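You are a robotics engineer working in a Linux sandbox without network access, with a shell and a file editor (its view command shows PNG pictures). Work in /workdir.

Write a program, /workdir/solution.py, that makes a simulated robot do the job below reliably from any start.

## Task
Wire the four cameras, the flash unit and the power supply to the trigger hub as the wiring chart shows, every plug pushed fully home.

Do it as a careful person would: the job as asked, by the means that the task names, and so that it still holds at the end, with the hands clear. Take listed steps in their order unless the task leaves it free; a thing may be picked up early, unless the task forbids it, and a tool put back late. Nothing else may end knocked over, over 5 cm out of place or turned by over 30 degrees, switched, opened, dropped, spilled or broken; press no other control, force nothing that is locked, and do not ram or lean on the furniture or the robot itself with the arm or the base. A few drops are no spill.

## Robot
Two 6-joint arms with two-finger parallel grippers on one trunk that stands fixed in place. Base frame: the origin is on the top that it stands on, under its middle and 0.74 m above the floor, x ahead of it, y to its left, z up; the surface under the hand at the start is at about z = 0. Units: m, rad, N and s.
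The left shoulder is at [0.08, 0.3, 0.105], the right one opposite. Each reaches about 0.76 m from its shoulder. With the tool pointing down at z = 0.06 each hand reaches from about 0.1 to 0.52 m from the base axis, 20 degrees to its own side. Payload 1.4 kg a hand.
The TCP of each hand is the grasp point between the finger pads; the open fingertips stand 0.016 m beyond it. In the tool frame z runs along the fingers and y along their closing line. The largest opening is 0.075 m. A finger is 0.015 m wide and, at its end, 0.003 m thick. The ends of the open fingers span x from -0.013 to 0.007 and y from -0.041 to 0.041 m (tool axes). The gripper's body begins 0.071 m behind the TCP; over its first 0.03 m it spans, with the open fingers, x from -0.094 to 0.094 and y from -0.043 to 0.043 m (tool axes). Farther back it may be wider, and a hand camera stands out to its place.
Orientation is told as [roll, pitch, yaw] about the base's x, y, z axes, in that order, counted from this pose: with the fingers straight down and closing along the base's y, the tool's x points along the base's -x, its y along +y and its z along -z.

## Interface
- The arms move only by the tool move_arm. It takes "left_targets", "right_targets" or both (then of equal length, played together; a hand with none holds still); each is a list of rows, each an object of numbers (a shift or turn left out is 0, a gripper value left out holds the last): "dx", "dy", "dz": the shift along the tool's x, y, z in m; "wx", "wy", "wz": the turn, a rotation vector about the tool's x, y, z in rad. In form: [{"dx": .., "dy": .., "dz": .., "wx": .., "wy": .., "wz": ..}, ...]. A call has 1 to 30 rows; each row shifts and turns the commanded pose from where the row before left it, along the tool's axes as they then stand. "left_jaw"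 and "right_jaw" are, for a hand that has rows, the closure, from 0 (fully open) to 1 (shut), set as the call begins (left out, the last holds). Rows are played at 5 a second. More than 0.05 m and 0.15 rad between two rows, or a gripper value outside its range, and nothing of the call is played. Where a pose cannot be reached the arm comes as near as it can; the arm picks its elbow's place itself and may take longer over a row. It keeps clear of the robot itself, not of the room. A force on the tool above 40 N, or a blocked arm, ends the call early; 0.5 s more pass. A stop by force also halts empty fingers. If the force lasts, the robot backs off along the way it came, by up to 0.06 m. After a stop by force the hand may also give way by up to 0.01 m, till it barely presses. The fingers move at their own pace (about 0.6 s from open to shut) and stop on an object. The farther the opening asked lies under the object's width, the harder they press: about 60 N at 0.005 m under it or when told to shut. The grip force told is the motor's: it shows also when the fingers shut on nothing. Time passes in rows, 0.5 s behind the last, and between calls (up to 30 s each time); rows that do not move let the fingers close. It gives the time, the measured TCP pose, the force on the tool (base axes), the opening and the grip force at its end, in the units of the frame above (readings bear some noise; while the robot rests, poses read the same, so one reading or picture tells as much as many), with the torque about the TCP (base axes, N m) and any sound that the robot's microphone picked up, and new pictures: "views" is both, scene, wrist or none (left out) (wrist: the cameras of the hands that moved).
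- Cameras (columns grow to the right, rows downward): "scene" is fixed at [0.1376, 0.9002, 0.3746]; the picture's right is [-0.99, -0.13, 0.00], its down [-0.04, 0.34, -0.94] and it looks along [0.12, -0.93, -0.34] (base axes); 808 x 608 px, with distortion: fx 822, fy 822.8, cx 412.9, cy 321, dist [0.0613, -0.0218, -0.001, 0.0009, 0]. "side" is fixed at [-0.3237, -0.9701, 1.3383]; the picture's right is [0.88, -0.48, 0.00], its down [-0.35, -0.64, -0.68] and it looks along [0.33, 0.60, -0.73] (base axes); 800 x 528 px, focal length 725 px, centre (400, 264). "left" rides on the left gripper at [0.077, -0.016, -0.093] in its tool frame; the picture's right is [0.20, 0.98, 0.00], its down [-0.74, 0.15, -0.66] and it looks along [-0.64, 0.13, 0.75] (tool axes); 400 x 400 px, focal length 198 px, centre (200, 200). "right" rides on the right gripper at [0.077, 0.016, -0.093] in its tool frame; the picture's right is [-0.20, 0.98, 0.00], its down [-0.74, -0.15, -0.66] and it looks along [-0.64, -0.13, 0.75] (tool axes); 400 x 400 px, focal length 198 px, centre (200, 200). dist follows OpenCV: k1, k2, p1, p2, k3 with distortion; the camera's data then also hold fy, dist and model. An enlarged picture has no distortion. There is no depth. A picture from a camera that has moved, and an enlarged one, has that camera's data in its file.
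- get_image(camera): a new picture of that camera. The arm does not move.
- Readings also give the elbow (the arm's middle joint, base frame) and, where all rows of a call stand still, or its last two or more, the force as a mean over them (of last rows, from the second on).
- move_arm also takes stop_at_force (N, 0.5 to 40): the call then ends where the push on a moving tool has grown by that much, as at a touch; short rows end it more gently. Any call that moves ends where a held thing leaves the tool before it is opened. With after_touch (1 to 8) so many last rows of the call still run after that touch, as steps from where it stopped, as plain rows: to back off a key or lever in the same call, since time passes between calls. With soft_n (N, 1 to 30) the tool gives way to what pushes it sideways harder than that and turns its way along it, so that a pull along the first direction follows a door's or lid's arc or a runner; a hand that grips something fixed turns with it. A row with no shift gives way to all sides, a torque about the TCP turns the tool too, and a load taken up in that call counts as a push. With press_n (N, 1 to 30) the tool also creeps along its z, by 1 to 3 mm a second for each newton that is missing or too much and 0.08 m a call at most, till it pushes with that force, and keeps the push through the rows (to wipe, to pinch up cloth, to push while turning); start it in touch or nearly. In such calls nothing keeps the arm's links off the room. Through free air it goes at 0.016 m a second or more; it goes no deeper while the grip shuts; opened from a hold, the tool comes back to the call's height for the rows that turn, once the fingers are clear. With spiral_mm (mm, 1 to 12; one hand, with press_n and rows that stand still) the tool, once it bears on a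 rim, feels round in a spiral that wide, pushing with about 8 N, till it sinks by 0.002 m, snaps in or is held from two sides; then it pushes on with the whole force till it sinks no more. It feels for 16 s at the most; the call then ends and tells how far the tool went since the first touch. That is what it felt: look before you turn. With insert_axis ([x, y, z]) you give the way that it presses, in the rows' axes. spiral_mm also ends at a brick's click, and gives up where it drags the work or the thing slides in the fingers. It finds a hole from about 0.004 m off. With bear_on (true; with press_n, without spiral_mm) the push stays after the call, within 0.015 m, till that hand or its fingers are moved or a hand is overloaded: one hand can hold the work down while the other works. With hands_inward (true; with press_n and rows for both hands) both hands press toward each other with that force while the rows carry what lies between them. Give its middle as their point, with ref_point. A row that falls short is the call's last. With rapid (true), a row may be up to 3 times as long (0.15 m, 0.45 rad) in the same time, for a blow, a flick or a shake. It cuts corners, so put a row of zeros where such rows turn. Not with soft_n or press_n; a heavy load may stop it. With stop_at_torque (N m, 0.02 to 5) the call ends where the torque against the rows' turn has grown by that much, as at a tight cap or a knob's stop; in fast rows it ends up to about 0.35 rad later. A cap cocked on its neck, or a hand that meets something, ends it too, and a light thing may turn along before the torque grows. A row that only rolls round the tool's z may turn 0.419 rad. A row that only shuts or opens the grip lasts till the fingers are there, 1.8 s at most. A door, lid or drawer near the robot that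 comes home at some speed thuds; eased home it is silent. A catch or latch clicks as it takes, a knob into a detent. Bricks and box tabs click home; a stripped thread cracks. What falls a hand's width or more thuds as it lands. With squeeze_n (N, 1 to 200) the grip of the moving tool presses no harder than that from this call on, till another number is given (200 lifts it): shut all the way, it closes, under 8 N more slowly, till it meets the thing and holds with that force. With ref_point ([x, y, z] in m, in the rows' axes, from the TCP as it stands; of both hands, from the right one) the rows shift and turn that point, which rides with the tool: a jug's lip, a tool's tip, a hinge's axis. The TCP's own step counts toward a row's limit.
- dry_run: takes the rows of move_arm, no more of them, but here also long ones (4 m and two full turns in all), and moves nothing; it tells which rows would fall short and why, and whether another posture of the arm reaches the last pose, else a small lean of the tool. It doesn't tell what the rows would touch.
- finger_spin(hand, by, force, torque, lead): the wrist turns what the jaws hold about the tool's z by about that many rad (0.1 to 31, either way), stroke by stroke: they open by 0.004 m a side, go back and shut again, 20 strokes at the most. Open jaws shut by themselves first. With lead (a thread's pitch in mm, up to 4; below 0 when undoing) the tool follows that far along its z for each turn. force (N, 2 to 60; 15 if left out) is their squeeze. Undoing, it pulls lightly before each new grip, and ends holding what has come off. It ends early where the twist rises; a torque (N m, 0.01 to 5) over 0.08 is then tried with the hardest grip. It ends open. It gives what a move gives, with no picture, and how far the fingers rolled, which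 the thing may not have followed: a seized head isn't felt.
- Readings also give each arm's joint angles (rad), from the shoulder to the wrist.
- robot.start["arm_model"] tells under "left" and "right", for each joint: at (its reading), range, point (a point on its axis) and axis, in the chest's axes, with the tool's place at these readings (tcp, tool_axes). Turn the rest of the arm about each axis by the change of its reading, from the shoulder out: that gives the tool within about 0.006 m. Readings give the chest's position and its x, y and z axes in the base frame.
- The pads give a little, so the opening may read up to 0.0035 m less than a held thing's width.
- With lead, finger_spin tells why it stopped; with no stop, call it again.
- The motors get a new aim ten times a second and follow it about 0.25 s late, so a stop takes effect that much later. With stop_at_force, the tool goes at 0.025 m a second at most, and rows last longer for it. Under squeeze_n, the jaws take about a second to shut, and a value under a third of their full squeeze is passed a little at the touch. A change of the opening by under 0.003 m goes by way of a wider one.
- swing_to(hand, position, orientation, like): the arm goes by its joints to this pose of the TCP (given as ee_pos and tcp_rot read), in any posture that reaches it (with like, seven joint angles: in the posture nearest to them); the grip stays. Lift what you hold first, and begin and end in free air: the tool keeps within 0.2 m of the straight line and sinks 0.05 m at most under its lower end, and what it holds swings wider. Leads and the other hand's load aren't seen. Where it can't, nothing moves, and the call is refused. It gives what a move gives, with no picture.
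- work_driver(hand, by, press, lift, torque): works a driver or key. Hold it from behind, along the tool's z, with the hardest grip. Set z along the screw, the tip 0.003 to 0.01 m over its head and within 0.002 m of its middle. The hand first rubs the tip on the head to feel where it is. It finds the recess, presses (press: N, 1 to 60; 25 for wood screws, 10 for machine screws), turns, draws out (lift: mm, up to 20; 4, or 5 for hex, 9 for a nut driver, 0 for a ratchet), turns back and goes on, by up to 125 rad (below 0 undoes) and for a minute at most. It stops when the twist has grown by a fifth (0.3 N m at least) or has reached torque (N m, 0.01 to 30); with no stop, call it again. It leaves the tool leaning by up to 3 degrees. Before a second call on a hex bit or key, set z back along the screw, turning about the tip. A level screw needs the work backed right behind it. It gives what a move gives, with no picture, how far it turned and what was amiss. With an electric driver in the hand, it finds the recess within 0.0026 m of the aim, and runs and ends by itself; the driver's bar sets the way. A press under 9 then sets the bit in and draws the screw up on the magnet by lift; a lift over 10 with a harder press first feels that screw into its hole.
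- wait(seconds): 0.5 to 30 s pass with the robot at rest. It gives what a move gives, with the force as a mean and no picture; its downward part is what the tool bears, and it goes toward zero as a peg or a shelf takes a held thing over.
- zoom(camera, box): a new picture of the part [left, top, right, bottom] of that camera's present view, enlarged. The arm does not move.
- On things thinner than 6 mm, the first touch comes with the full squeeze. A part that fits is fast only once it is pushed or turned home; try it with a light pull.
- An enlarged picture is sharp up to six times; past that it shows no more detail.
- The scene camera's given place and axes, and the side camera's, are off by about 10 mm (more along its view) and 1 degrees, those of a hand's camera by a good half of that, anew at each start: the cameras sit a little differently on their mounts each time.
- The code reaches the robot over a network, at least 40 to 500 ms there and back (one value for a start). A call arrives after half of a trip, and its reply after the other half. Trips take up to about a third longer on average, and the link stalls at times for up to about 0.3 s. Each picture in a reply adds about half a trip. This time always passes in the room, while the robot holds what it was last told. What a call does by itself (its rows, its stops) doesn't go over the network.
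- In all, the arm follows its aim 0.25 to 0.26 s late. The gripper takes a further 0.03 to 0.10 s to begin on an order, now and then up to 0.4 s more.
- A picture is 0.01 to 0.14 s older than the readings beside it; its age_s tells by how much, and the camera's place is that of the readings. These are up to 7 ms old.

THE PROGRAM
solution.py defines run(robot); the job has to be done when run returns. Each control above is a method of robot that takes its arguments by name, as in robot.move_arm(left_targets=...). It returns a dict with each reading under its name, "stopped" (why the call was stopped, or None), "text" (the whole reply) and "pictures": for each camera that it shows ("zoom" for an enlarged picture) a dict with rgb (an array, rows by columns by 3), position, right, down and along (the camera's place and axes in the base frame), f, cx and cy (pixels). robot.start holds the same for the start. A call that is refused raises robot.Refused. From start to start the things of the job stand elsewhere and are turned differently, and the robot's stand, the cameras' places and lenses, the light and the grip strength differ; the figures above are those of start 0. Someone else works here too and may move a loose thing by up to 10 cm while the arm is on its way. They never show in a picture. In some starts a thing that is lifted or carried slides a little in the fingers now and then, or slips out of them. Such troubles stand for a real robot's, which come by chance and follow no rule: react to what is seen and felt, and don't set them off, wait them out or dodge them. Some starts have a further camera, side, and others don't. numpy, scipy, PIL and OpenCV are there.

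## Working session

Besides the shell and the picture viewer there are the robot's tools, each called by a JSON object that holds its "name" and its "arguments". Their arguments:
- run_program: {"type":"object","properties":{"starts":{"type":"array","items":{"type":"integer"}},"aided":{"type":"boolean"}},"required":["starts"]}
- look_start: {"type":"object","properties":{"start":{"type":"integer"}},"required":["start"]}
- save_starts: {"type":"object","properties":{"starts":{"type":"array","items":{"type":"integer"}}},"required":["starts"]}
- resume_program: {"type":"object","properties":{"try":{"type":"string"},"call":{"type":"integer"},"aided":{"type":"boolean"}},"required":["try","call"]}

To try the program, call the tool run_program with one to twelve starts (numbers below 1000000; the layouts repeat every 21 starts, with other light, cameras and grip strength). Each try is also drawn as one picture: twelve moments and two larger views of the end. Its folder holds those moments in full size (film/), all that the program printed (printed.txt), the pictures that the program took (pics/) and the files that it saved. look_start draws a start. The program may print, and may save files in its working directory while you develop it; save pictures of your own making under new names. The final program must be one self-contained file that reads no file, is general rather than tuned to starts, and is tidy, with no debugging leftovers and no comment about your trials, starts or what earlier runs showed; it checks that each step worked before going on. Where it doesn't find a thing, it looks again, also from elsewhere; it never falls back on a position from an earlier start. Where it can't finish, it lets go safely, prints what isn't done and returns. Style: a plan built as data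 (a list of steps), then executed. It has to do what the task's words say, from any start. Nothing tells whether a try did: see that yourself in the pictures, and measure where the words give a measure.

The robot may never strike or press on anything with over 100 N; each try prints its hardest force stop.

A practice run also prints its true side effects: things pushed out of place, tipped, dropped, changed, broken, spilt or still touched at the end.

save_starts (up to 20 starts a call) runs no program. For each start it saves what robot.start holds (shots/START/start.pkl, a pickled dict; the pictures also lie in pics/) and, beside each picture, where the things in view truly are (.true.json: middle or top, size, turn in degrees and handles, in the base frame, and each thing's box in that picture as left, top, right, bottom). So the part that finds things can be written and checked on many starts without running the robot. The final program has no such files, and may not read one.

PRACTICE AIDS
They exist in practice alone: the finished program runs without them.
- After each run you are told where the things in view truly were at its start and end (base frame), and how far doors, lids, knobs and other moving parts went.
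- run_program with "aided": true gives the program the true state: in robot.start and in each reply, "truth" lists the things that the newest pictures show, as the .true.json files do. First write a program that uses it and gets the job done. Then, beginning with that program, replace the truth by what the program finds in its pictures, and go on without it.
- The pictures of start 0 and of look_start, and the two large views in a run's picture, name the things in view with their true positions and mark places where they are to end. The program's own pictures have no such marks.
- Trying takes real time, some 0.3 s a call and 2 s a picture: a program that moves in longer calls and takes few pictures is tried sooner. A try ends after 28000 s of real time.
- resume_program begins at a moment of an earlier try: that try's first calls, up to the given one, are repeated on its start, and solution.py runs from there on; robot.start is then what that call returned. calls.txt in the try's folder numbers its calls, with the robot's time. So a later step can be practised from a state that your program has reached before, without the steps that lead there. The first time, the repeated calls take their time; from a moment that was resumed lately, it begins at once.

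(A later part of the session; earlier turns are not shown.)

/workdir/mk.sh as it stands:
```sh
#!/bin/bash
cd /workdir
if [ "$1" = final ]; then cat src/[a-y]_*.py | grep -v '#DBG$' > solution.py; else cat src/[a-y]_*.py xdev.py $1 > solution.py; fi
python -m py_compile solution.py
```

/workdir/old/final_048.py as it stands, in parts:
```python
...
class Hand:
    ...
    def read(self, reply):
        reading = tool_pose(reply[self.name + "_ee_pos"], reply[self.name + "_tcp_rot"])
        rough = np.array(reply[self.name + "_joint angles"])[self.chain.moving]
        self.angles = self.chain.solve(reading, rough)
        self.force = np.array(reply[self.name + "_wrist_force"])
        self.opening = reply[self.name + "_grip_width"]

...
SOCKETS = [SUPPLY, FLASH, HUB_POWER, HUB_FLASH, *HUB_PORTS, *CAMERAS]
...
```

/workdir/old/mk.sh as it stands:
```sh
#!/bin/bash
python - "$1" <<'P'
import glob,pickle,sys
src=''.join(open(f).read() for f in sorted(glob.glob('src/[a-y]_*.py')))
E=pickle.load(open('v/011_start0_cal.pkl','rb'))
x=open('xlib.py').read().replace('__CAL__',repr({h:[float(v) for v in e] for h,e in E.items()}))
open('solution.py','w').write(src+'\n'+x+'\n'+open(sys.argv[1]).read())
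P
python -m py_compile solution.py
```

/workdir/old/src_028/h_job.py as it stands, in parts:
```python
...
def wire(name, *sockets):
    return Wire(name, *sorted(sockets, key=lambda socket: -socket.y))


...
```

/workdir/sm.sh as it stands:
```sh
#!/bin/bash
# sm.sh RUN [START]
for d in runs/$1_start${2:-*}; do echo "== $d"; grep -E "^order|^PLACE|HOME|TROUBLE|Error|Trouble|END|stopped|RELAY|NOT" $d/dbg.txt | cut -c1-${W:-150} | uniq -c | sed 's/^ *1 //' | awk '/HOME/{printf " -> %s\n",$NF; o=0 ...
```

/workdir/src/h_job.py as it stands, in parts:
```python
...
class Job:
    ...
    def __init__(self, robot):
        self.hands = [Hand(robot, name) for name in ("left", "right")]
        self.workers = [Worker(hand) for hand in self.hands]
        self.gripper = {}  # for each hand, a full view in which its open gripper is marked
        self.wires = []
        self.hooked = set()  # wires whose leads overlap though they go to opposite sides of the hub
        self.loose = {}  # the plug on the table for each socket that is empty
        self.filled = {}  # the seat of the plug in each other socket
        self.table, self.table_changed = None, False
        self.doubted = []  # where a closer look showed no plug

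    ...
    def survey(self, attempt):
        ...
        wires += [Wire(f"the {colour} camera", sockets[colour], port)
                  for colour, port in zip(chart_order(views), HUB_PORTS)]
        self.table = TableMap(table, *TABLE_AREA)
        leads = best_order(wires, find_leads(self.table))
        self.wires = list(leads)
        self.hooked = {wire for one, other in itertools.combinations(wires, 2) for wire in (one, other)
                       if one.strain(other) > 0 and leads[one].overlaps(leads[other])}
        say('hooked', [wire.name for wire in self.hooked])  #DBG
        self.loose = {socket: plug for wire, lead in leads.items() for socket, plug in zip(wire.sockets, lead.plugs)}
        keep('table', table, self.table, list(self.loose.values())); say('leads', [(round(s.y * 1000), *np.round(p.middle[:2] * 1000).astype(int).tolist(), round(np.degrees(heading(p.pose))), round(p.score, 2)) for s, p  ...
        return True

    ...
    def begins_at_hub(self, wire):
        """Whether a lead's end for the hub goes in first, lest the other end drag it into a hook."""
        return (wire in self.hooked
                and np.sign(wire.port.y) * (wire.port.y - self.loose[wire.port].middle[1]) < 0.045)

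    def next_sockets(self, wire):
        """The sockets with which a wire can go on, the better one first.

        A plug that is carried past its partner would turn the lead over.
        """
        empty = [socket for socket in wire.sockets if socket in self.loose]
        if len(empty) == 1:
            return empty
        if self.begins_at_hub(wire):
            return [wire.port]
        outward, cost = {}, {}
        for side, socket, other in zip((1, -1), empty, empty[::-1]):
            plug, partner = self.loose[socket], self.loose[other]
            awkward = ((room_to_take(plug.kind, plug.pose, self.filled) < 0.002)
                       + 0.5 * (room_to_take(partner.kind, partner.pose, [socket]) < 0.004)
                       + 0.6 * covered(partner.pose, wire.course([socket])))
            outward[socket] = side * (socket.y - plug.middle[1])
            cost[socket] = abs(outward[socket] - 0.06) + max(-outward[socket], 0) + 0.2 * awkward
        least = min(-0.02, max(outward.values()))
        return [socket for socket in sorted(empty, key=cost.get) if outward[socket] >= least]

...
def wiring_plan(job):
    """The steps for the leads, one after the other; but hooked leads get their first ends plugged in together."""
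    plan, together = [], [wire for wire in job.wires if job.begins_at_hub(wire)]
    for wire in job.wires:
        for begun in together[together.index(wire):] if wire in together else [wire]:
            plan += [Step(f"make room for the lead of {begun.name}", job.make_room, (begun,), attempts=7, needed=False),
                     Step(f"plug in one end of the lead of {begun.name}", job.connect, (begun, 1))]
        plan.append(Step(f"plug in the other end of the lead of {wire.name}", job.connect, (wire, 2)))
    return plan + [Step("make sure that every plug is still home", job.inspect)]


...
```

{"name": "run_program", "arguments": {"starts": [5004,1014,5025,5046,5067,5088,5109,5130]}}

```text
start 5004: the program ran to its end; ended at 1362 s after 753 calls; force stops 0; side effects: none; picture: runs/049_start5004/film.png
truly, at the start (base frame, m): power lead middle [0.234, 0.338, 0.003]; power plug middle [0.328, 0.394, 0.006], turned -76.0 degrees; power plug middle [0.344, 0.33, 0.006], turned -82.0 degrees; sync lead middle [0.273, -0.335, 0.003]; sync plug middle [0.364, -0.27, 0.006], turned -73.0 degrees; sync plug middle [0.385, -0.335, 0.006], turned -73.0 degrees; data lead middle [0.225, 0.239, 0.003]; data plug middle [0.321, 0.28, 0.006], turned -86.0 degrees; data plug middle [0.336, 0.219, 0.006], turned -89.0 degrees; data lead middle [0.24, 0.067, 0.004]; data plug middle [0.328, 0.133, 0.006], turned -71.0 degrees; data plug middle [0.349, 0.069, 0.006], turned -72.0 degrees; data lead middle [0.216, 0.002, 0.004]; data plug middle [0.326, 0.001, 0.006], turned -107.0 degrees; data plug middle [0.303, -0.063, 0.006], turned -109.0 degrees; data lead middle [0.327, -0.089, 0.003]
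truly, at the end (base frame, m): power lead middle [0.329, 0.24, 0.029]; power plug middle [0.421, 0.34, 0.05], turned -90.0 degrees; power plug middle [0.421, 0.14, 0.05], turned -90.0 degrees; sync lead middle [0.329, -0.157, 0.028]; sync plug middle [0.423, -0.06, 0.05], turned -90.0 degrees; sync plug middle [0.423, -0.26, 0.049], turned -91.0 degrees; data lead middle [0.326, 0.184, 0.027]; data plug middle [0.421, 0.268, 0.05], turned -90.0 degrees; data plug middle [0.421, 0.1, 0.05], turned -90.0 degrees; data lead middle [0.365, 0.079, 0.042]; data plug middle [0.421, 0.205, 0.05], turned -90.0 degrees; data plug middle [0.421, 0.06, 0.05], turned -90.0 degrees; data lead middle [0.327, -0.084, 0.023]; data plug middle [0.421, -0.02, 0.05], turned -91.0 degrees; data plug middle [0.421, -0.125, 0.05], turned -90.0 degrees; data lead middle [0.345, -0.1, 0.03]
plug in one end of the lead of the yellow camera: a cable lies across the plug
All six leads are plugged in.

start 1014: the program ran to its end; ended at 1271 s after 734 calls; force stops 0; side effects: none; picture: runs/049_start1014/film.png
truly, at the start (base frame, m): power lead middle [0.234, 0.338, 0.003]; power plug middle [0.328, 0.394, 0.006], turned -76.0 degrees; power plug middle [0.344, 0.33, 0.006], turned -82.0 degrees; sync lead middle [0.273, -0.335, 0.003]; sync plug middle [0.364, -0.27, 0.006], turned -73.0 degrees; sync plug middle [0.385, -0.335, 0.006], turned -73.0 degrees; data lead middle [0.225, 0.239, 0.003]; data plug middle [0.321, 0.28, 0.006], turned -86.0 degrees; data plug middle [0.336, 0.219, 0.006], turned -89.0 degrees; data lead middle [0.24, 0.067, 0.004]; data plug middle [0.328, 0.133, 0.006], turned -71.0 degrees; data plug middle [0.349, 0.069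, 0.006], turned -72.0 degrees; data lead middle [0.216, 0.002, 0.004]; data plug middle [0.326, 0.001, 0.006], turned -107.0 degrees; data plug middle [0.303, -0.063, 0.006], turned -109.0 degrees; data lead middle [0.327, -0.089, 0.003]
truly, at the end (base frame, m): power lead middle [0.328, 0.24, 0.03]; power plug middle [0.421, 0.34, 0.049], turned -90.0 degrees; power plug middle [0.421, 0.14, 0.05], turned -90.0 degrees; sync lead middle [0.33, -0.159, 0.025]; sync plug middle [0.423, -0.06, 0.05], turned -90.0 degrees; sync plug middle [0.423, -0.26, 0.049], turned -91.0 degrees; data lead middle [0.325, 0.184, 0.029]; data plug middle [0.421, 0.268, 0.05], turned -90.0 degrees; data plug middle [0.421, 0.1, 0.05], turned -90.0 degrees; data lead middle [0.348, 0.089, 0.037]; data plug middle [0.421, 0.205, 0.05], turned -90.0 degrees; data plug middle [0.421, 0.06, 0.049], turned -90.0 degrees; data lead middle [0.333, -0.065, 0.022]; data plug middle [0.421, -0.02, 0.05], turned -90.0 degrees; data plug middle [0.421, -0.125, 0.05], turned -90.0 degrees; data lead middle [0.335, -0.079, 0.027]
plug in the other end of the lead of the yellow camera: a cable lies across the plug
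All six leads are plugged in.

start 5025: the program ran to its end; ended at 1367 s after 801 calls; force stops 0; side effects: none; picture: runs/049_start5025/film.png
truly, at the start (base frame, m): power lead middle [0.234, 0.338, 0.003]; power plug middle [0.328, 0.394, 0.006], turned -76.0 degrees; power plug middle [0.344, 0.33, 0.006], turned -82.0 degrees; sync lead middle [0.273, -0.335, 0.003]; sync plug middle [0.364, -0.27, 0.006], turned -73.0 degrees; sync plug middle [0.385, -0.335, 0.006], turned -73.0 degrees; data lead middle [0.225, 0.239, 0.003]; data plug middle [0.321, 0.28, 0.006], turned -86.0 degrees; data plug middle [0.336, 0.219, 0.006], turned -89.0 degrees; data lead middle [0.24, 0.067, 0.004]; data plug middle [0.328, 0.133, 0.006], turned -71.0 degrees; data plug middle [0.349, 0.069, 0.006], turned -72.0 degrees; data lead middle [0.216, 0.002, 0.004]; data plug middle [0.326, 0.001, 0.006], turned -107.0 degrees; data plug middle [0.303, -0.063, 0.006], turned -109.0 degrees; data lead middle [0.327, -0.089, 0.003]
truly, at the end (base frame, m): power lead middle [0.329, 0.24, 0.029]; power plug middle [0.421, 0.34, 0.05], turned -90.0 degrees; power plug middle [0.421, 0.14, 0.05], turned -90.0 degrees; sync lead middle [0.33, -0.159, 0.027]; sync plug middle [0.423, -0.06, 0.05], turned -90.0 degrees; sync plug middle [0.423, -0.26, 0.05], turned -91.0 degrees; data lead middle [0.326, 0.184, 0.027]; data plug middle [0.421, 0.268, 0.05], turned -90.0 degrees; data plug middle [0.421, 0.1, 0.05], turned -90.0 degrees; data lead middle [0.328, 0.114, 0.025]; data plug middle [0.421, 0.205, 0.05], turned -90.0 degrees; data plug middle [0.421, 0.06, 0.05], turned -90.0 degrees; data lead middle [0.341, -0.03, 0.027]; data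 plug middle [0.421, -0.02, 0.05], turned -90.0 degrees; data plug middle [0.421, -0.125, 0.05], turned -90.0 degrees; data lead middle [0.344, -0.103, 0.029]
plug in one end of the lead of the yellow camera: something is in the fingers' way
plug in one end of the lead of the yellow camera: something is in the fingers' way
All six leads are plugged in.

start 5046: the program ran to its end; ended at 1426 s after 829 calls; force stops 0; side effects: none; picture: runs/049_start5046/film.png
truly, at the start (base frame, m): power lead middle [0.234, 0.338, 0.003]; power plug middle [0.328, 0.394, 0.006], turned -76.0 degrees; power plug middle [0.344, 0.33, 0.006], turned -82.0 degrees; sync lead middle [0.273, -0.335, 0.003]; sync plug middle [0.364, -0.27, 0.006], turned -73.0 degrees; sync plug middle [0.385, -0.335, 0.006], turned -73.0 degrees; data lead middle [0.225, 0.239, 0.003]; data plug middle [0.321, 0.28, 0.006], turned -86.0 degrees; data plug middle [0.336, 0.219, 0.006], turned -89.0 degrees; data lead middle [0.24, 0.067, 0.004]; data plug middle [0.328, 0.133, 0.006], turned -71.0 degrees; data plug middle [0.349, 0.069, 0.006], turned -72.0 degrees; data lead middle [0.216, 0.002, 0.004]; data plug middle [0.326, 0.001, 0.006], turned -107.0 degrees; data plug middle [0.303, -0.063, 0.006], turned -109.0 degrees; data lead middle [0.327, -0.089, 0.003]
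truly, at the end (base frame, m): power lead middle [0.329, 0.24, 0.03]; power plug middle [0.421, 0.34, 0.05], turned -90.0 degrees; power plug middle [0.421, 0.14, 0.05], turned -90.0 degrees; sync lead middle [0.328, -0.159, 0.03]; sync plug middle [0.423, -0.06, 0.05], turned -90.0 degrees; sync plug middle [0.423, -0.26, 0.05], turned -91.0 degrees; data lead middle [0.325, 0.184, 0.028]; data plug middle [0.421, 0.268, 0.05], turned -90.0 degrees; data plug middle [0.421, 0.1, 0.05], turned -90.0 degrees; data lead middle [0.365, 0.079, 0.043]; data plug middle [0.421, 0.205, 0.05], turned -89.0 degrees; data plug middle [0.421, 0.06, 0.05], turned -90.0 degrees; data lead middle [0.325, -0.08, 0.023]; data plug middle [0.421, -0.02, 0.05], turned -91.0 degrees; data plug middle [0.421, -0.125, 0.05], turned -90.0 degrees; data lead middle [0.345, -0.097, 0.03]
plug in one end of the lead of the yellow camera: a cable lies across the plug
plug in one end of the lead of the yellow camera: a cable lies across the plug
All six leads are plugged in.

start 5067: the program ran to its end; ended at 1608 s after 800 calls; force stops 0; side effects: none; picture: runs/049_start5067/film.png
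truly, at the start (base frame, m): power lead middle [0.234, 0.338, 0.003]; power plug middle [0.328, 0.394, 0.006], turned -76.0 degrees; power plug middle [0.344, 0.33, 0.006], turned -82.0 degrees; sync lead middle [0.273, -0.335, 0.003]; sync plug middle [0.364, -0.27, 0.006], turned -73.0 degrees; sync plug middle [0.385, -0.335, 0.006], turned -73.0 degrees; data lead middle [0.225, 0.239, 0.003]; data plug middle [0.321, 0.28, 0.006], turned -86.0 degrees; data plug middle [0.336, 0.219, 0.006], turned -89.0 degrees; data lead middle [0.24, 0.067, 0.004]; data plug middle [0.328, 0.133, 0.006], turned -71.0 degrees; data plug middle [0.349, 0.069, 0.006], turned -72.0 degrees; data lead middle [0.216, 0.002, 0.004]; data plug middle [0.326, 0.001, 0.006], turned -107.0 degrees; data plug middle [0.303, -0.063, 0.006], turned -109.0 degrees; data lead middle [0.327, -0.089, 0.003]
truly, at the end (base frame, m): power lead middle [0.329, 0.239, 0.029]; power plug middle [0.421, 0.34, 0.049], turned -90.0 degrees; power plug middle [0.421, 0.14, 0.05], turned -90.0 degrees; sync lead middle [0.329, -0.156, 0.028]; sync plug middle [0.423, -0.06, 0.05], turned -90.0 degrees; sync plug middle [0.423, -0.26, 0.049], turned -91.0 degrees; data lead middle [0.325, 0.184, 0.027]; data plug middle [0.421, 0.268, 0.05], turned -90.0 degrees; data plug middle [0.421, 0.1, 0.05], turned -90.0 degrees; data lead middle [0.363, 0.079, 0.042]; data plug middle [0.421, 0.204, 0.05], turned -89.0 degrees; data plug middle [0.421, 0.06, 0.05], turned -90.0 degrees; data lead middle [0.327, -0.082, 0.023]; data plug middle [0.421, -0.02, 0.05], turned -90.0 degrees; data plug middle [0.421, -0.125, 0.05], turned -90.0 degrees; data lead middle [0.346, -0.1, 0.029]
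plug in one end of the lead of the yellow camera: a cable lies across the plug
plug in the other end of the lead of the yellow camera: the lead is caught
All six leads are plugged in.

start 5088: the program ran to its end; ended at 1572 s after 794 calls; force stops 0; side effects: none; picture: runs/049_start5088/film.png
truly, at the start (base frame, m): power lead middle [0.234, 0.338, 0.003]; power plug middle [0.328, 0.394, 0.006], turned -76.0 degrees; power plug middle [0.344, 0.33, 0.006], turned -82.0 degrees; sync lead middle [0.273, -0.335, 0.003]; sync plug middle [0.364, -0.27, 0.006], turned -73.0 degrees; sync plug middle [0.385, -0.335, 0.006], turned -73.0 degrees; data lead middle [0.225, 0.239, 0.003]; data plug middle [0.321, 0.28, 0.006], turned -86.0 degrees; data plug middle [0.336, 0.219, 0.006], turned -89.0 degrees; data lead middle [0.24, 0.067, 0.004]; data plug middle [0.328, 0.133, 0.006], turned -71.0 degrees; data plug middle [0.349, 0.069, 0.006], turned -72.0 degrees; data lead middle [0.216, 0.002, 0.004]; data plug middle [0.326, 0.001, 0.006], turned -107.0 degrees; data plug middle [0.303, -0.063, 0.006], turned -109.0 degrees; data lead middle [0.327, -0.089, 0.003]
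truly, at the end (base frame, m): power lead middle [0.329, 0.24, 0.03]; power plug middle [0.421, 0.34, 0.05], turned -90.0 degrees; power plug middle [0.421, 0.14, 0.05], turned -90.0 degrees; sync lead middle [0.329, -0.159, 0.027]; sync plug middle [0.423, -0.06, 0.05], turned -90.0 degrees; sync plug middle [0.423, -0.26, 0.05], turned -91.0 degrees; data lead middle [0.325, 0.184, 0.028]; data plug middle [0.421, 0.268, 0.05], turned -90.0 degrees; data plug middle [0.421, 0.1, 0.05], turned -90.0 degrees; data lead middle [0.328, 0.113, 0.027]; data plug middle [0.421, 0.205, 0.05], turned -90.0 degrees; data plug middle [0.421, 0.06, 0.05], turned -90.0 degrees; data lead middle [0.339, -0.03, 0.029]; data plug middle [0.421, -0.02, 0.05], turned -91.0 degrees; data plug middle [0.421, -0.125, 0.05], turned -91.0 degrees; data lead middle [0.341, -0.101, 0.027]
plug in one end of the lead of the yellow camera: something is in the fingers' way
All six leads are plugged in.

start 5109: the program ran to its end; ended at 1411 s after 864 calls; force stops 0; side effects: none; picture: runs/049_start5109/film.png
truly, at the start (base frame, m): power lead middle [0.234, 0.338, 0.003]; power plug middle [0.328, 0.394, 0.006], turned -76.0 degrees; power plug middle [0.344, 0.33, 0.006], turned -82.0 degrees; sync lead middle [0.273, -0.335, 0.003]; sync plug middle [0.364, -0.27, 0.006], turned -73.0 degrees; sync plug middle [0.385, -0.335, 0.006], turned -73.0 degrees; data lead middle [0.225, 0.239, 0.003]; data plug middle [0.321, 0.28, 0.006], turned -86.0 degrees; data plug middle [0.336, 0.219, 0.006], turned -89.0 degrees; data lead middle [0.24, 0.067, 0.004]; data plug middle [0.328, 0.133, 0.006], turned -71.0 degrees; data plug middle [0.349, 0.069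, 0.006], turned -72.0 degrees; data lead middle [0.216, 0.002, 0.004]; data plug middle [0.326, 0.001, 0.006], turned -107.0 degrees; data plug middle [0.303, -0.063, 0.006], turned -109.0 degrees; data lead middle [0.327, -0.089, 0.003]
truly, at the end (base frame, m): power lead middle [0.329, 0.24, 0.03]; power plug middle [0.421, 0.34, 0.05], turned -90.0 degrees; power plug middle [0.421, 0.14, 0.05], turned -90.0 degrees; sync lead middle [0.328, -0.159, 0.03]; sync plug middle [0.423, -0.06, 0.05], turned -90.0 degrees; sync plug middle [0.423, -0.26, 0.049], turned -91.0 degrees; data lead middle [0.325, 0.184, 0.028]; data plug middle [0.421, 0.268, 0.05], turned -90.0 degrees; data plug middle [0.421, 0.1, 0.05], turned -90.0 degrees; data lead middle [0.363, 0.08, 0.042]; data plug middle [0.421, 0.205, 0.05], turned -90.0 degrees; data plug middle [0.421, 0.06, 0.05], turned -90.0 degrees; data lead middle [0.325, -0.081, 0.023]; data plug middle [0.421, -0.02, 0.049], turned -91.0 degrees; data plug middle [0.421, -0.125, 0.05], turned -89.0 degrees; data lead middle [0.343, -0.098, 0.03]
plug in one end of the lead of the yellow camera: a cable lies across the plug
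plug in one end of the lead of the yellow camera: a cable lies across the plug
plug in the other end of the lead of the yellow camera: the left arm stopped: stopped in row 9 (left hand): the held thing left the tool; the commanded pose is now the measured one
All six leads are plugged in.

start 5130: the program ran to its end; ended at 1379 s after 766 calls; force stops 0; side effects: none; picture: runs/049_start5130/film.png
truly, at the start (base frame, m): power lead middle [0.234, 0.338, 0.003]; power plug middle [0.328, 0.394, 0.006], turned -76.0 degrees; power plug middle [0.344, 0.33, 0.006], turned -82.0 degrees; sync lead middle [0.273, -0.335, 0.003]; sync plug middle [0.364, -0.27, 0.006], turned -73.0 degrees; sync plug middle [0.385, -0.335, 0.006], turned -73.0 degrees; data lead middle [0.225, 0.239, 0.003]; data plug middle [0.321, 0.28, 0.006], turned -86.0 degrees; data plug middle [0.336, 0.219, 0.006], turned -89.0 degrees; data lead middle [0.24, 0.067, 0.004]; data plug middle [0.328, 0.133, 0.006], turned -71.0 degrees; data plug middle [0.349, 0.069, 0.006], turned -72.0 degrees; data lead middle [0.216, 0.002, 0.004]; data plug middle [0.326, 0.001, 0.006], turned -107.0 degrees; data plug middle [0.303, -0.063, 0.006], turned -109.0 degrees; data lead middle [0.327, -0.089, 0.003]
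truly, at the end (base frame, m): power lead middle [0.329, 0.24, 0.029]; power plug middle [0.421, 0.34, 0.05], turned -90.0 degrees; power plug middle [0.421, 0.14, 0.05], turned -90.0 degrees; sync lead middle [0.328, -0.16, 0.029]; sync plug middle [0.423, -0.06, 0.05], turned -90.0 degrees; sync plug middle [0.423, -0.26, 0.049], turned -90.0 degrees; data lead middle [0.325, 0.184, 0.028]; data plug middle [0.421, 0.268, 0.05], turned -90.0 degrees; data plug middle [0.421, 0.1, 0.05], turned -90.0 degrees; data lead middle [0.324, 0.132, 0.025]; data plug middle [0.421, 0.205, 0.05], turned -90.0 degrees; data plug middle [0.421, 0.06, 0.05], turned -90.0 degrees; data lead middle [0.325, -0.087, 0.024]; data plug middle [0.421, -0.02, 0.05], turned -90.0 degrees; data plug middle [0.421, -0.125, 0.05], turned -90.0 degrees; data lead middle [0.341, -0.098, 0.029]
plug in one end of the lead of the yellow camera: a cable lies across the plug
All six leads are plugged in.
```

View /workdir/runs/049_start5109/film.png

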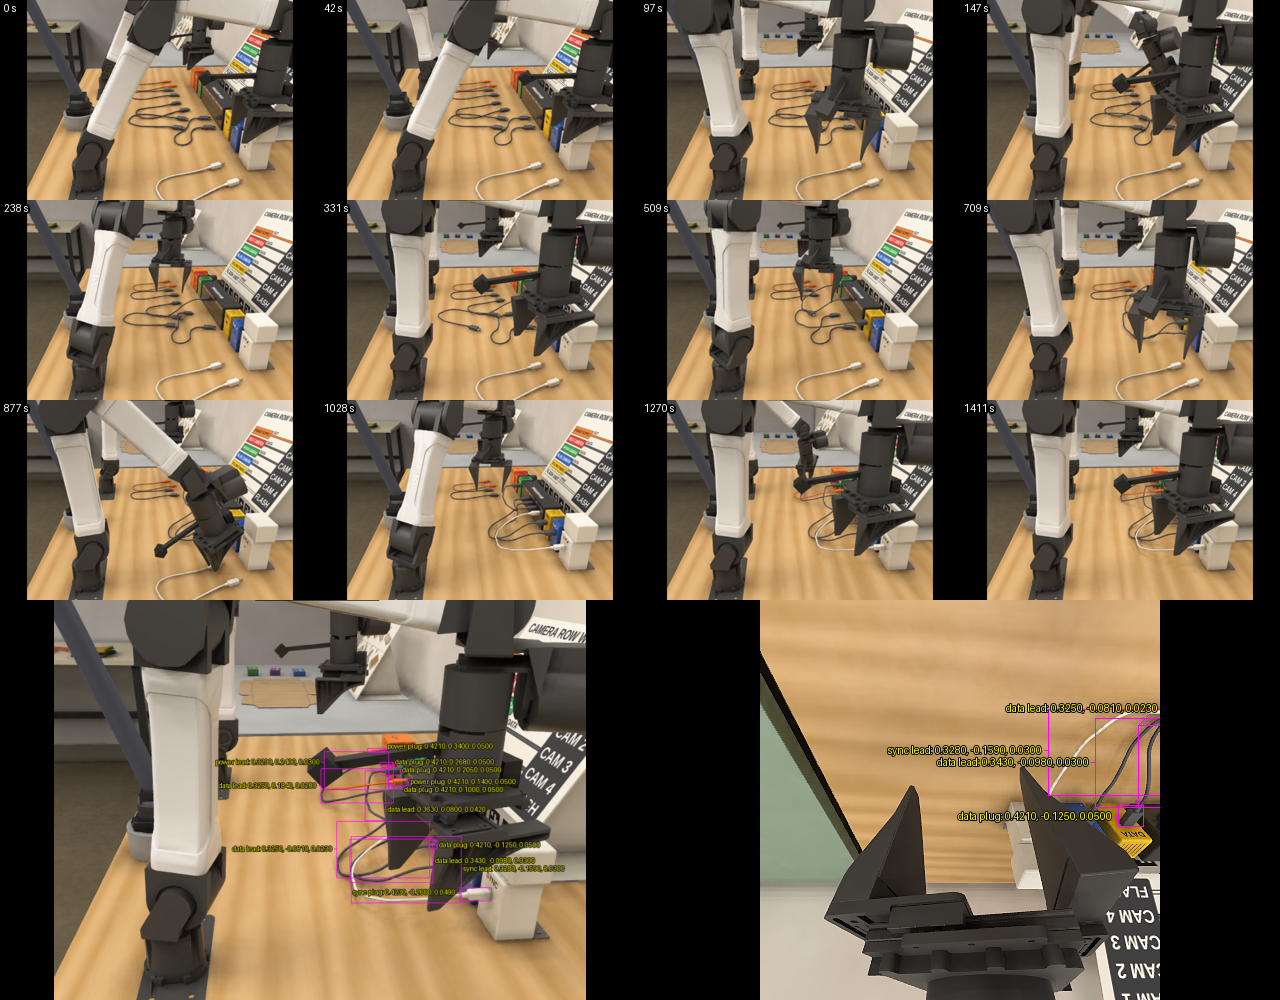

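```bash
cd /workdir && ./sm.sh 049 | cut -c1-170
```

```text
== runs/049_start1014
order 10.09 [('yellow', -41), ('green', 92), ('blue', -43), ('flash', -310), ('red', 239), ('power', 354)]
RELAY data [-30.  -42.5   5.5] 0 -> [-95.   -5.    5.5] 11 left -0.5 0.026 0.0 CAM 3
PLACE data [-141.3  -27.5    5.5] -25 -> CAM 4 right -0.5 1000 -> 1
PLACE data [-97.5  25.    5.5] 15 -> CAM 2 left -0.5 85 -> 1
PLACE data [-160.   -95.     5.5] -10 -> camera 3 from the left right -0.5 65
TROUBLE a cable lies across the plug
RELAY data [-158.6  -93.9    7.4] -9 -> [-120.  -118.9    5.5] -37 right -0.5 0.05 0 camera 3 from the left
PLACE data [-127.5 -113.8    5.5] -35 -> camera 3 from the left right -0.5 58 -> 1
PLACE data [-100.    95.     5.5] 35 -> camera 2 from the left left -0.5 75 -> 1
PLACE data [ -35.  -110.     5.5] -5 -> camera 4 from the left right -0.5 50 -> 1
PLACE data [-72.5  18.7   5.5] 5 -> CAM 3 left -0.5 4 -> 1
PLACE sync [ -73.8 -310.     6. ] 20 -> FLASH right -0.5 85 -> 1
PLACE sync [ -63.8 -333.8    6. ] -55 -> the flash's SYNC right -0.5 107 -> 1
PLACE data [-96.3 177.5   5.5] 0 -> CAM 1 left -0.5 19 -> 1
PLACE data [-103.8  235.     5.5] 50 -> camera 1 from the left left -0.5 77 -> 1
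PLACE power [-88.8 288.7   6. ] 5 -> POWER left -0.5 66 -> 1
PLACE power [-102.5  336.2    6. ] 65 -> the supply's OUT left -0.5 115 -> 1
END 873 cpu 40
== runs/049_start5004
order 10.0 [('green', 91), ('blue', -45), ('yellow', -41), ('flash', -311), ('red', 237), ('power', 352)]
PLACE data [-82.5  26.2   5.5] 15 -> CAM 2 left -0.5 1000 -> 1
RELAY data [-33.8 -42.5   5.5] 0 -> [-95.   -5.    5.5] 11 left -0.5 0.026 0.0 CAM 3
PLACE data [-132.5  -32.5    5.5] -20 -> CAM 4 right -0.5 59
TROUBLE a cable lies across the plug
RELAY data [-131.8  -30.2    6.7] -21 -> [-157.5    7.3    5.5] -14 left -0.5 0.05 0 CAM 4
PLACE data [-158.8  -90.     5.5] -20 -> camera 3 from the left right -0.5 122 -> 1
PLACE data [-105.    96.2    5.5] 15 -> camera 2 from the left left -0.5 76 -> 1
PLACE data [ -37.5 -110.     5.5] -5 -> camera 4 from the left right -0.5 55 -> 1
PLACE data [-70.  -12.5   5.5] 10 -> CAM 3 left -0.5 34 -> 1
PLACE data [-123.8  -17.5    5.5] -55 -> CAM 4 left -0.5 30 -> 1
PLACE sync [ -76.3 -311.3    6. ] 20 -> FLASH right -0.5 87 -> 1
PLACE sync [ -61.3 -336.3    6. ] -55 -> the flash's SYNC right -0.5 110 -> 1
PLACE data [-97.5 176.2   5.5] 0 -> CAM 1 left -0.5 19 -> 1
PLACE data [-105.   235.     5.5] 55 -> camera 1 from the left left -0.5 77 -> 1
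PLACE power [-88.8 287.5   6. ] 5 -> POWER left -0.5 65 -> 1
PLACE power [-103.8  336.2    6. ] 70 -> the supply's OUT left -0.5 116 -> 1
END 893 cpu 42
== runs/049_start5025
order 10.05 [('green', 91), ('blue', -44), ('yellow', -41), ('flash', -311), ('red', 237), ('power', 352)]
PLACE data [-83.8  26.2   5.5] 15 -> CAM 2 left -0.5 1000 -> 1
RELAY data [-31.3 -43.8   5.5] -5 -> [-82.5  -6.3   5.5] 4 left -0.5 0.026 0.0 CAM 3
PLACE data [-127.5  -30.     5.5] -20 -> CAM 4 right -0.5 55
TROUBLE something is in the fingers' way
PLACE data [-132.5  -27.5    5.5] -25 -> CAM 4 right -0.6 55
TROUBLE something is in the fingers' way
PLACE data [-135.   -28.8    5.5] -20 -> CAM 4 right -0.5 57 -> 1
PLACE data [-101.3   92.5    5.5] 30 -> camera 2 from the left left -0.5 73 -> 1
PLACE data [ -35.  -110.     5.5] -5 -> camera 4 from the left right -0.5 50 -> 1
PLACE data [-116.3 -113.8    5.5] 35 -> CAM 3 right -0.5 55 -> 1
RELAY data [-167.5 -110.     5.5] -65 -> [ -57.5 -135.     5.5] -7 left -0.5 0.026 0.0 camera 3 from the left
PLACE data [ -95.  -142.5    5.5] -60 -> camera 3 from the left right -0.5 50 -> 1
PLACE sync [ -71.3 -310.     6. ] 20 -> FLASH right -0.5 85 -> 1
PLACE sync [ -60. -335.    6.] -55 -> the flash's SYNC right -0.5 108 -> 1
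PLACE data [-97.5 176.2   5.5] 0 -> CAM 1 left -0.5 19 -> 1
PLACE data [-105.   235.     5.5] 55 -> camera 1 from the left left -0.5 77 -> 1
PLACE power [-88.8 286.2   6. ] 5 -> POWER left -0.5 64 -> 1
PLACE power [-102.5  336.2    6. ] 70 -> the supply's OUT left -0.5 115 -> 1
END 909 cpu 45
== runs/049_start5046
order 10.25 [('green', 90), ('blue', -45), ('yellow', -43), ('flash', -310), ('red', 237), ('power', 351)]
PLACE data [-83.8  25.    5.5] 15 -> CAM 2 left -0.5 1000 -> 1
RELAY data [-31.3 -45.    5.5] -5 -> [-82.5  -7.5   5.5] 4 left -0.5 0.026 0.0 CAM 3
PLACE data [-123.8  -32.5    5.5] -20 -> CAM 4 right -0.5 56
TROUBLE a cable lies across the plug
RELAY data [-124.8  -29.2    5.9] -21 -> [-145.     8.3    5.5] -13 left -0.5 0.05 0 CAM 4
PLACE data [-155.   -87.5    5.5] -20 -> camera 3 from the left right -0.5 119
TROUBLE a cable lies across the plug
RELAY data [-152.3  -88.4    5.9] -20 -> [-207.5  -88.4    5.5] -26 right -0.5 0.05 0 camera 3 from the left
PLACE data [-202.5  -93.8    5.5] -30 -> camera 3 from the left right -0.5 150 -> 1
PLACE data [-98.8 107.5   5.5] 40 -> camera 2 from the left left -0.5 88 -> 1
PLACE data [ -35.  -108.8    5.5] -5 -> camera 4 from the left right -0.5 56 -> 1
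RELAY data [-53.8 -12.5   5.5] -5 -> [-57.5 -37.5   5.5] 39 left -0.5 0.05 0 CAM 3
PLACE data [-28.8 -55.    5.5] -25 -> CAM 3 left -0.5 75 -> 1
PLACE data [-127.5  -13.8    5.5] -55 -> CAM 4 left -0.5 35 -> 1
PLACE sync [ -72.5 -310.     6. ] 20 -> FLASH right -0.5 85 -> 1
PLACE sync [ -62.5 -335.     6. ] -55 -> the flash's SYNC right -0.5 108 -> 1
PLACE data [-97.5 175.    5.5] 0 -> CAM 1 left -0.5 17 -> 1
PLACE data [-103.8  233.7    5.5] 55 -> camera 1 from the left left -0.5 76 -> 1
PLACE power [-88.8 287.5   6. ] 10 -> POWER left -0.5 65 -> 1
PLACE power [-103.8  333.7    6. ] 70 -> the supply's OUT left -0.5 113 -> 1
END 956 cpu 46
== runs/049_start5067
order 9.98 [('green', 92), ('blue', -44), ('yellow', -40), ('flash', -313), ('red', 239), ('power', 352)]
PLACE data [-85.   27.5   5.5] 20 -> CAM 2 left -0.5 1000 -> 1
RELAY data [-32.5 -42.5   5.5] 0 -> [-95.   -5.    5.5] 11 left -0.5 0.026 0.0 CAM 3
PLACE data [-131.3  -30.     5.5] -20 -> CAM 4 right -0.5 56
TROUBLE a cable lies across the plug
RELAY data [-131.6  -28.8    6.2] -21 -> [-157.5    8.7    5.5] -14 left -0.5 0.05 0 CAM 4
PLACE data [-160.   -88.8    5.5] -20 -> camera 3 from the left right -0.5 122 -> 1
PLACE data [-93.8 110.    5.5] 25 -> camera 2 from the left left -0.5 90 -> 2
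PLACE data [ -36.3 -110.     5.5] -5 -> camera 4 from the left right -0.5 55 -> 1
PLACE data [-72.5  -8.8   5.5] 15 -> CAM 3 left -0.5 31 -> 1
PLACE data [-120.   -17.5    5.5] -50 -> CAM 4 left -0.5 28
TROUBLE the lead is caught
PLACE data [-115.   -22.5    5.5] -60 -> CAM 4 left -0.5 21 -> 1
PLACE sync [ -72.5 -311.3    6. ] 15 -> FLASH right -0.5 86 -> 1
PLACE sync [ -62.5 -335.     6. ] -55 -> the flash's SYNC right -0.5 108 -> 1
PLACE data [-97.5 176.2   5.5] 0 -> CAM 1 left -0.5 19 -> 1
PLACE data [-105.   235.     5.5] 55 -> camera 1 from the left left -0.5 77 -> 1
PLACE power [-88.8 287.5   6. ] 5 -> POWER left -0.5 65 -> 1
PLACE power [-105.   333.7    6. ] 70 -> the supply's OUT left -0.5 113 -> 1
END 1018 cpu 41
== runs/049_start5088
order 10.03 [('green', 92), ('blue', -44), ('yellow', -40), ('flash', -311), ('red', 239), ('power', 352)]
PLACE data [-82.5  27.5   5.5] 15 -> CAM 2 left -0.5 1000 -> 1
RELAY data [-32.5 -43.8   5.5] -5 -> [-82.5  -6.3   5.5] 4 left -0.5 0.026 0.0 CAM 3
PLACE data [-140.   -21.3    5.5] -20 -> CAM 4 left -0.5 54
TROUBLE something is in the fingers' way
PLACE data [-140.   -22.5    5.5] -20 -> CAM 4 right -0.6 55 -> 1
PLACE data [-93.8 103.7   5.5] 40 -> camera 2 from the left left -0.5 84 -> 2
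RELAY data [-151.3  -91.3    5.5] -15 -> [-107.5 -116.3    5.5] -29 right -0.5 0.026 0.0 camera 3 from the left
PLACE data [ -36.3 -108.8    5.5] -10 -> camera 4 from the left right -0.5 49 -> 1
PLACE data [-46.3 -15.    5.5] 10 -> CAM 3 left -0.5 35 -> 1
PLACE data [ -96.3 -133.8    5.5] -55 -> camera 3 from the left right -0.5 52 -> 1
PLACE sync [ -72.5 -311.3    6. ] 15 -> FLASH right -0.5 86 -> 1
PLACE sync [ -65.  -336.3    6. ] -60 -> the flash's SYNC right -0.5 110 -> 1
PLACE data [-97.5 176.2   5.5] 0 -> CAM 1 left -0.5 19 -> 1
PLACE data [-105.   235.     5.5] 55 -> camera 1 from the left left -0.5 77 -> 1
PLACE power [-91.3 287.5   6. ] 10 -> POWER left -0.5 65 -> 1
PLACE power [-103.8  336.2    6. ] 70 -> the supply's OUT left -0.5 116 -> 1
END 1025 cpu 44
== runs/049_start5109
order 9.95 [('green', 92), ('blue', -44), ('yellow', -40), ('flash', -310), ('red', 239), ('power', 352)]
PLACE data [-85.   26.2   5.5] 15 -> CAM 2 left -0.5 1000 -> 1
RELAY data [-31.3 -43.8   5.5] -5 -> [-82.5  -6.3   5.5] 4 left -0.5 0.026 0.0 CAM 3
PLACE data [-122.5  -31.3    5.5] -20 -> CAM 4 right -0.5 54
TROUBLE a cable lies across the plug
RELAY data [-121.5  -30.6    6.4] -21 -> [-145.     6.9    5.5] -13 left -0.5 0.05 0 CAM 4
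PLACE data [-156.3  -86.3    5.5] -20 -> camera 3 from the left right -0.5 118
TROUBLE a cable lies across the plug
RELAY data [-153.1  -86.     6.5] -23 -> [-207.5  -98.5    5.5] -32 right -0.5 0.05 0 camera 3 from the left
PLACE data [-208.8  -98.8    5.5] -35 -> camera 3 from the left right -0.5 158 -> 1
PLACE data [-87.5 115.    5.5] 35 -> camera 2 from the left left -0.5 95 -> 1
PLACE data [ -35.  -110.     5.5] -5 -> camera 4 from the left right -0.5 55 -> 1
RELAY data [-51.3 -15.    5.5] -5 -> [-57.5 -40.    5.5] 39 left -0.5 0.05 0 CAM 3
PLACE data [-33.8 -56.3   5.5] -20 -> CAM 3 left -0.5 76 -> 1
PLACE data [-123.8  -16.3    5.5] -55 -> CAM 4 left -0.5 31
TROUBLE the left arm stopped: stopped in row 9 (left hand): the held thing left the tool; the commanded pose is now the measured one
PLACE data [-106.3   -5.     5.5] -35 -> CAM 4 left -0.5 32 -> 1
PLACE sync [ -73.8 -311.3    6. ] 15 -> FLASH right -0.5 87 -> 1
PLACE sync [ -63.8 -336.3    6. ] -60 -> the flash's SYNC right -0.5 110 -> 1
PLACE data [-97.5 176.2   5.5] 0 -> CAM 1 left -0.5 19 -> 1
PLACE data [-105.   233.7    5.5] 55 -> camera 1 from the left left -0.5 76 -> 1
PLACE power [-88.8 288.7   6. ] 10 -> POWER left -0.5 66 -> 1
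PLACE power [-103.8  335.     6. ] 70 -> the supply's OUT left -0.5 114 -> 1
END 981 cpu 48
== runs/049_start5130
order 10.0 [('green', 91), ('blue', -44), ('yellow', -41), ('flash', -313), ('red', 239), ('power', 352)]
PLACE data [-83.8  27.5   5.5] 20 -> CAM 2 left -0.5 1000 -> 1
RELAY data [-30.  -42.5   5.5] 0 -> [-95.   -5.    5.5] 11 left -0.5 0.026 0.0 CAM 3
PLACE data [-131.3  -28.8    5.5] -15 -> CAM 4 right -0.5 55
TROUBLE a cable lies across the plug
RELAY data [-133.6  -27.1    6.2] -19 -> [-157.5   10.4    5.5] -11 left -0.5 0.05 0 CAM 4
PLACE data [-158.8  -91.3    5.5] -20 -> camera 3 from the left right -0.5 124 -> 1
PLACE data [-102.5   96.2    5.5] 15 -> camera 2 from the left left -0.5 76 -> 1
PLACE data [ -35.  -111.3    5.5] -5 -> camera 4 from the left right -0.5 54 -> 1
PLACE data [-75.   -7.5   5.5] 15 -> CAM 3 left -0.5 30 -> 1
PLACE data [-93.8 -73.8   5.5] -55 -> CAM 4 left -0.5 32 -> 1
PLACE sync [ -73.8 -312.5    6. ] 15 -> FLASH right -0.5 88 -> 1
PLACE sync [ -60.  -336.3    6. ] -55 -> the flash's SYNC right -0.5 109 -> 1
PLACE data [-96.3 177.5   5.5] 0 -> CAM 1 left -0.5 19 -> 1
PLACE data [-105.   233.7    5.5] 55 -> camera 1 from the left left -0.5 76 -> 1
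PLACE power [-88.8 287.5   6. ] 5 -> POWER left -0.5 65 -> 1
PLACE power [-105.   336.2    6. ] 70 -> the supply's OUT left -0.5 116 -> 1
END 924 cpu 42
```

```bash
cd /workdir && cat > u90.py <<'EOF'
import glob,re,ast,numpy as np
exec(open('old/final_048.py').read())
ports={s.name:s for s in SOCKETS}
print({k:round(v.y*1000) for k,v in ports.items()})
for d in sorted(glob.glob('runs/*_start*/dbg.txt')):
    t=open(d).read()
    m=re.search(r'^hooked (.*)$',t,re.M)
    if not m or m.group(1)=='[]': continue
    s=int(d.split('start')[1].split('/')[0])
    leads=ast.literal_eval(re.search(r'^leads (.*)$',t,re.M).group(1))
    order=ast.literal_eval(re.search(r'^order \S+ (.*)$',t,re.M).group(1))
    hooked=[h.split()[1] for h in ast.literal_eval(m.group(1))]
    places=re.findall(r'^PLACE \w+ \[(.*?)\] \S+ -> (.*?) (?:left|right) -0',t,re.M)
    out=[]
    for i,(name,_) in enumerate(order):
        if name not in hooked: continue
        pair=leads[2*i:2*i+2]; hub=min(pair,key=lambda p:abs(p[0])); oth=max(pair,key=lambda p:abs(p[0]))
        static=np.sign(hub[0])*(hub[0]-hub[2])
        first=next((n for p,n in places if round(ports[n].y*1000) in (hub[0],oth[0])),None)
        out.append((name,int(static),'hubfirst' if first and round(ports[first].y*1000)==hub[0] else 'devfirst'))
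    print(d[5:-8],s%21,out, 'TROUBLE',t.count('TROUBLE'))
EOF
python u90.py | sort -k2,2n
```

```text
031_start42 0 [('yellow', 55, 'devfirst'), ('green', -1, 'devfirst')] TROUBLE 65
033_start63 0 [('yellow', 55, 'devfirst'), ('green', -1, 'devfirst')] TROUBLE 0
035_start84 0 [('yellow', 55, 'devfirst'), ('green', -2, 'devfirst')] TROUBLE 0
041_start1029 0 [('yellow', 54, 'devfirst'), ('green', 0, 'devfirst')] TROUBLE 4
{"the supply's OUT": 300, "the flash's SYNC": -300, 'POWER': 100, 'FLASH': -100, 'CAM 1': 60, 'CAM 2': 20, 'CAM 3': -20, 'CAM 4': -60, 'camera 1 from the left': 228, 'camera 2 from the left': 165, 'camera 3 from the left': -165, 'camera 4 from the left': -228}
031_start45 3 [('yellow', 90, 'devfirst'), ('green', 9, 'devfirst')] TROUBLE 1
033_start66 3 [('yellow', 90, 'devfirst'), ('green', 8, 'devfirst')] TROUBLE 1
035_start87 3 [('yellow', 90, 'devfirst'), ('green', 9, 'devfirst')] TROUBLE 5
036_start108 3 [('yellow', 90, 'devfirst'), ('green', 8, 'devfirst')] TROUBLE 0
033_start67 4 [('yellow', 36, 'hubfirst'), ('green', -6, 'hubfirst')] TROUBLE 0
035_start88 4 [('yellow', 36, 'hubfirst'), ('green', -6, 'hubfirst')] TROUBLE 0
036_start109 4 [('yellow', 36, 'hubfirst'), ('green', -6, 'hubfirst')] TROUBLE 19
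037_start109 4 [('yellow', 36, 'hubfirst'), ('green', -6, 'hubfirst')] TROUBLE 15
038_start109 4 [('yellow', 36, 'hubfirst'), ('green', -7, 'hubfirst')] TROUBLE 6
039_start130 4 [('yellow', 36, 'hubfirst'), ('green', -6, 'hubfirst')] TROUBLE 0
041_start1012 4 [('yellow', 37, 'hubfirst'), ('green', -7, 'hubfirst')] TROUBLE 0
031_start48 6 [('green', -6, 'hubfirst'), ('yellow', 17, 'hubfirst')] TROUBLE 2
033_start69 6 [('green', -7, 'hubfirst'), ('yellow', 20, 'hubfirst')] TROUBLE 18
034_start111 6 [('green', -9, 'hubfirst'), ('yellow', 20, 'hubfirst')] TROUBLE 3
034_start90 6 [('green', -7, 'hubfirst'), ('yellow', 19, 'hubfirst')] TROUBLE 0
036_start132 6 [('yellow', 19, 'hubfirst'), ('green', -7, 'hubfirst')] TROUBLE 2
039_start153 6 [('green', -6, 'hubfirst'), ('yellow', 19, 'hubfirst')] TROUBLE 0
041_start1014 6 [('green', -7, 'hubfirst'), ('yellow', 19, 'hubfirst')] TROUBLE 2
049_start1014 6 [('yellow', 19, 'hubfirst'), ('green', -7, 'hubfirst')] TROUBLE 1
049_start5004 6 [('green', -6, 'hubfirst'), ('yellow', 19, 'hubfirst')] TROUBLE 1
049_start5025 6 [('green', -6, 'hubfirst'), ('yellow', 19, 'hubfirst')] TROUBLE 2
049_start5046 6 [('green', -5, 'hubfirst'), ('yellow', 17, 'hubfirst')] TROUBLE 2
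049_start5067 6 [('green', -7, 'hubfirst'), ('yellow', 20, 'hubfirst')] TROUBLE 2
049_start5088 6 [('green', -7, 'hubfirst'), ('yellow', 20, 'hubfirst')] TROUBLE 1
049_start5109 6 [('green', -6, 'hubfirst'), ('yellow', 20, 'hubfirst')] TROUBLE 3
049_start5130 6 [('green', -7, 'hubfirst'), ('yellow', 19, 'hubfirst')] TROUBLE 1
031_start53 11 [('yellow', 40, 'hubfirst'), ('green', -5, 'hubfirst')] TROUBLE 0
033_start74 11 [('yellow', 40, 'hubfirst'), ('green', -4, 'hubfirst')] TROUBLE 0
035_start95 11 [('yellow', 41, 'hubfirst'), ('green', -5, 'hubfirst')] TROUBLE 0
041_start1019 11 [('yellow', 40, 'hubfirst'), ('green', -4, 'hubfirst')] TROUBLE 1
```

```bash
cd /workdir && ./sm.sh 041 1029 | head -12; grep -m1 ^leads runs/041_start1029/dbg.txt; grep ^hooked runs/041_start1029/dbg.txt; ./sm.sh 036 108 | head -8;  grep -m1 ^leads runs/036_start108/dbg.txt
```

```text
== runs/041_start1029
order 10.39 [('yellow', -6), ('green', 79), ('red', 195), ('power', 379), ('blue', -164), ('flash', -318)]
PLACE data [-77.5 -65.    5.5] -25 -> camera 3 from the left right -0.5 1000 -> 1
PLACE data [-38.8  -7.5   5.5] 0 -> CAM 4 right -0.5 158 -> 1
PLACE data [-102.5   77.5    5.5] -10 -> camera 2 from the left left -0.5 142 -> 1
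PLACE data [-123.8  -81.3    5.5] -45 -> CAM 2 left -0.5 10
TROUBLE something is in the fingers' way
PLACE data [-140.   -83.8    5.5] -85 -> CAM 2 left -0.6 7
TROUBLE something is in the fingers' way
PLACE data [-150.   -83.8    5.5] -90 -> CAM 2 left -0.5 3
TROUBLE the fingers did not get hold of the plug alone
RELAY data [-165.   -95.     5.5] -90 -> [-207.5  -70.     5.5] -46 left -0.5 0.05 0 CAM 2
leads [(-60, -44, -6, -25, 0.94), (-165, -78, -65, -25, 0.91), (165, -105, 79, -30, 0.9), (20, -140, 20, -30, 0.92), (228, -149, 195, -25, 0.86), (60, -183, 135, -30, 0.94), (300, -106, 379, 20, 0.99), (100, -79, 316, 20, 0.97), (-20, -86, -164, 15, 0.94), (-228, -70, -230, 15, 0.92), (-100, -84, -318, 5, 0.75), (-300, -76, -384, 5, 0.93)]
hooked ['the yellow camera', 'the green camera']
== runs/036_start108
order 14.3 [('yellow', 30), ('green', 72), ('red', 200), ('power', 414), ('blue', -128), ('flash', -303)]
PLACE data [-18.8 -37.5   5.5] 0 -> camera 3 from the left right -0.5 1000 -> 2
PLACE data [-20.   31.2   5.5] 15 -> CAM 4 left -0.6 196 -> 1
RELAY data [-53.8 145.    5.5] 35 -> [-57.5 120.    5.5] 30 left -0.5 0.026 0.0 CAM 1
PLACE data [-66.3  67.5   5.5] -10 -> camera 2 from the left left -0.5 128 -> 1
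PLACE data [-138.8  -85.     5.5] -75 -> CAM 2 left -0.5 9 -> 1
PLACE data [-55.  122.5   5.5] 25 -> CAM 1 left -0.5 42 -> 1
leads [(-60, -20, 30, 0, 0.93), (-165, -19, -38, 0, 0.83), (165, -68, 72, -20, 0.9), (20, -88, 12, -20, 0.93), (228, -91, 200, 35, 0.95), (60, -53, 145, 35, 0.8), (300, 9, 414, 0, 1.0), (100, 10, 345, 0, 0.91), (-20, -96, -128, 25, 0.89), (-228, -66, -189, 25, 0.91), (-100, -109, -303, 15, 0.67), (-300, -91, -369, 15, 0.82)]
```

```bash
cd /workdir && python - <<'EOF'
def sub(f,a,b):
    s=open(f).read(); assert s.count(a)==1,(f,a,s.count(a)); open(f,'w').write(s.replace(a,b))
sub('src/h_job.py','''        self.loose = {}  # the plug on the table for each socket that is empty
''','''        self.hub_first = []  # those of them that lay so that their ends for the hub go in first
        self.loose = {}  # the plug on the table for each socket that is empty
''')
sub('src/h_job.py','''for socket, plug in zip(wire.sockets, lead.plugs)}
''','''for socket, plug in zip(wire.sockets, lead.plugs)}
        self.hub_first = list(filter(self.begins_at_hub, self.wires))
''')
sub('src/h_job.py','''        if self.begins_at_hub(wire):
''','''        if wire in self.hub_first or self.begins_at_hub(wire):
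''')
sub('src/h_job.py','''    plan, together = [], [wire for wire in job.wires if job.begins_at_hub(wire)]
''','''    plan, together = [], job.hub_first
''')
EOF
./mk.sh; python -c "print([(s,s%21) for s in (5151,5172,5193,5214,5235,5256,5149,5170,5158,5145,5148,5156)])"
```

```text
[(5151, 6), (5172, 6), (5193, 6), (5214, 6), (5235, 6), (5256, 6), (5149, 4), (5170, 4), (5158, 13), (5145, 0), (5148, 3), (5156, 11)]
```

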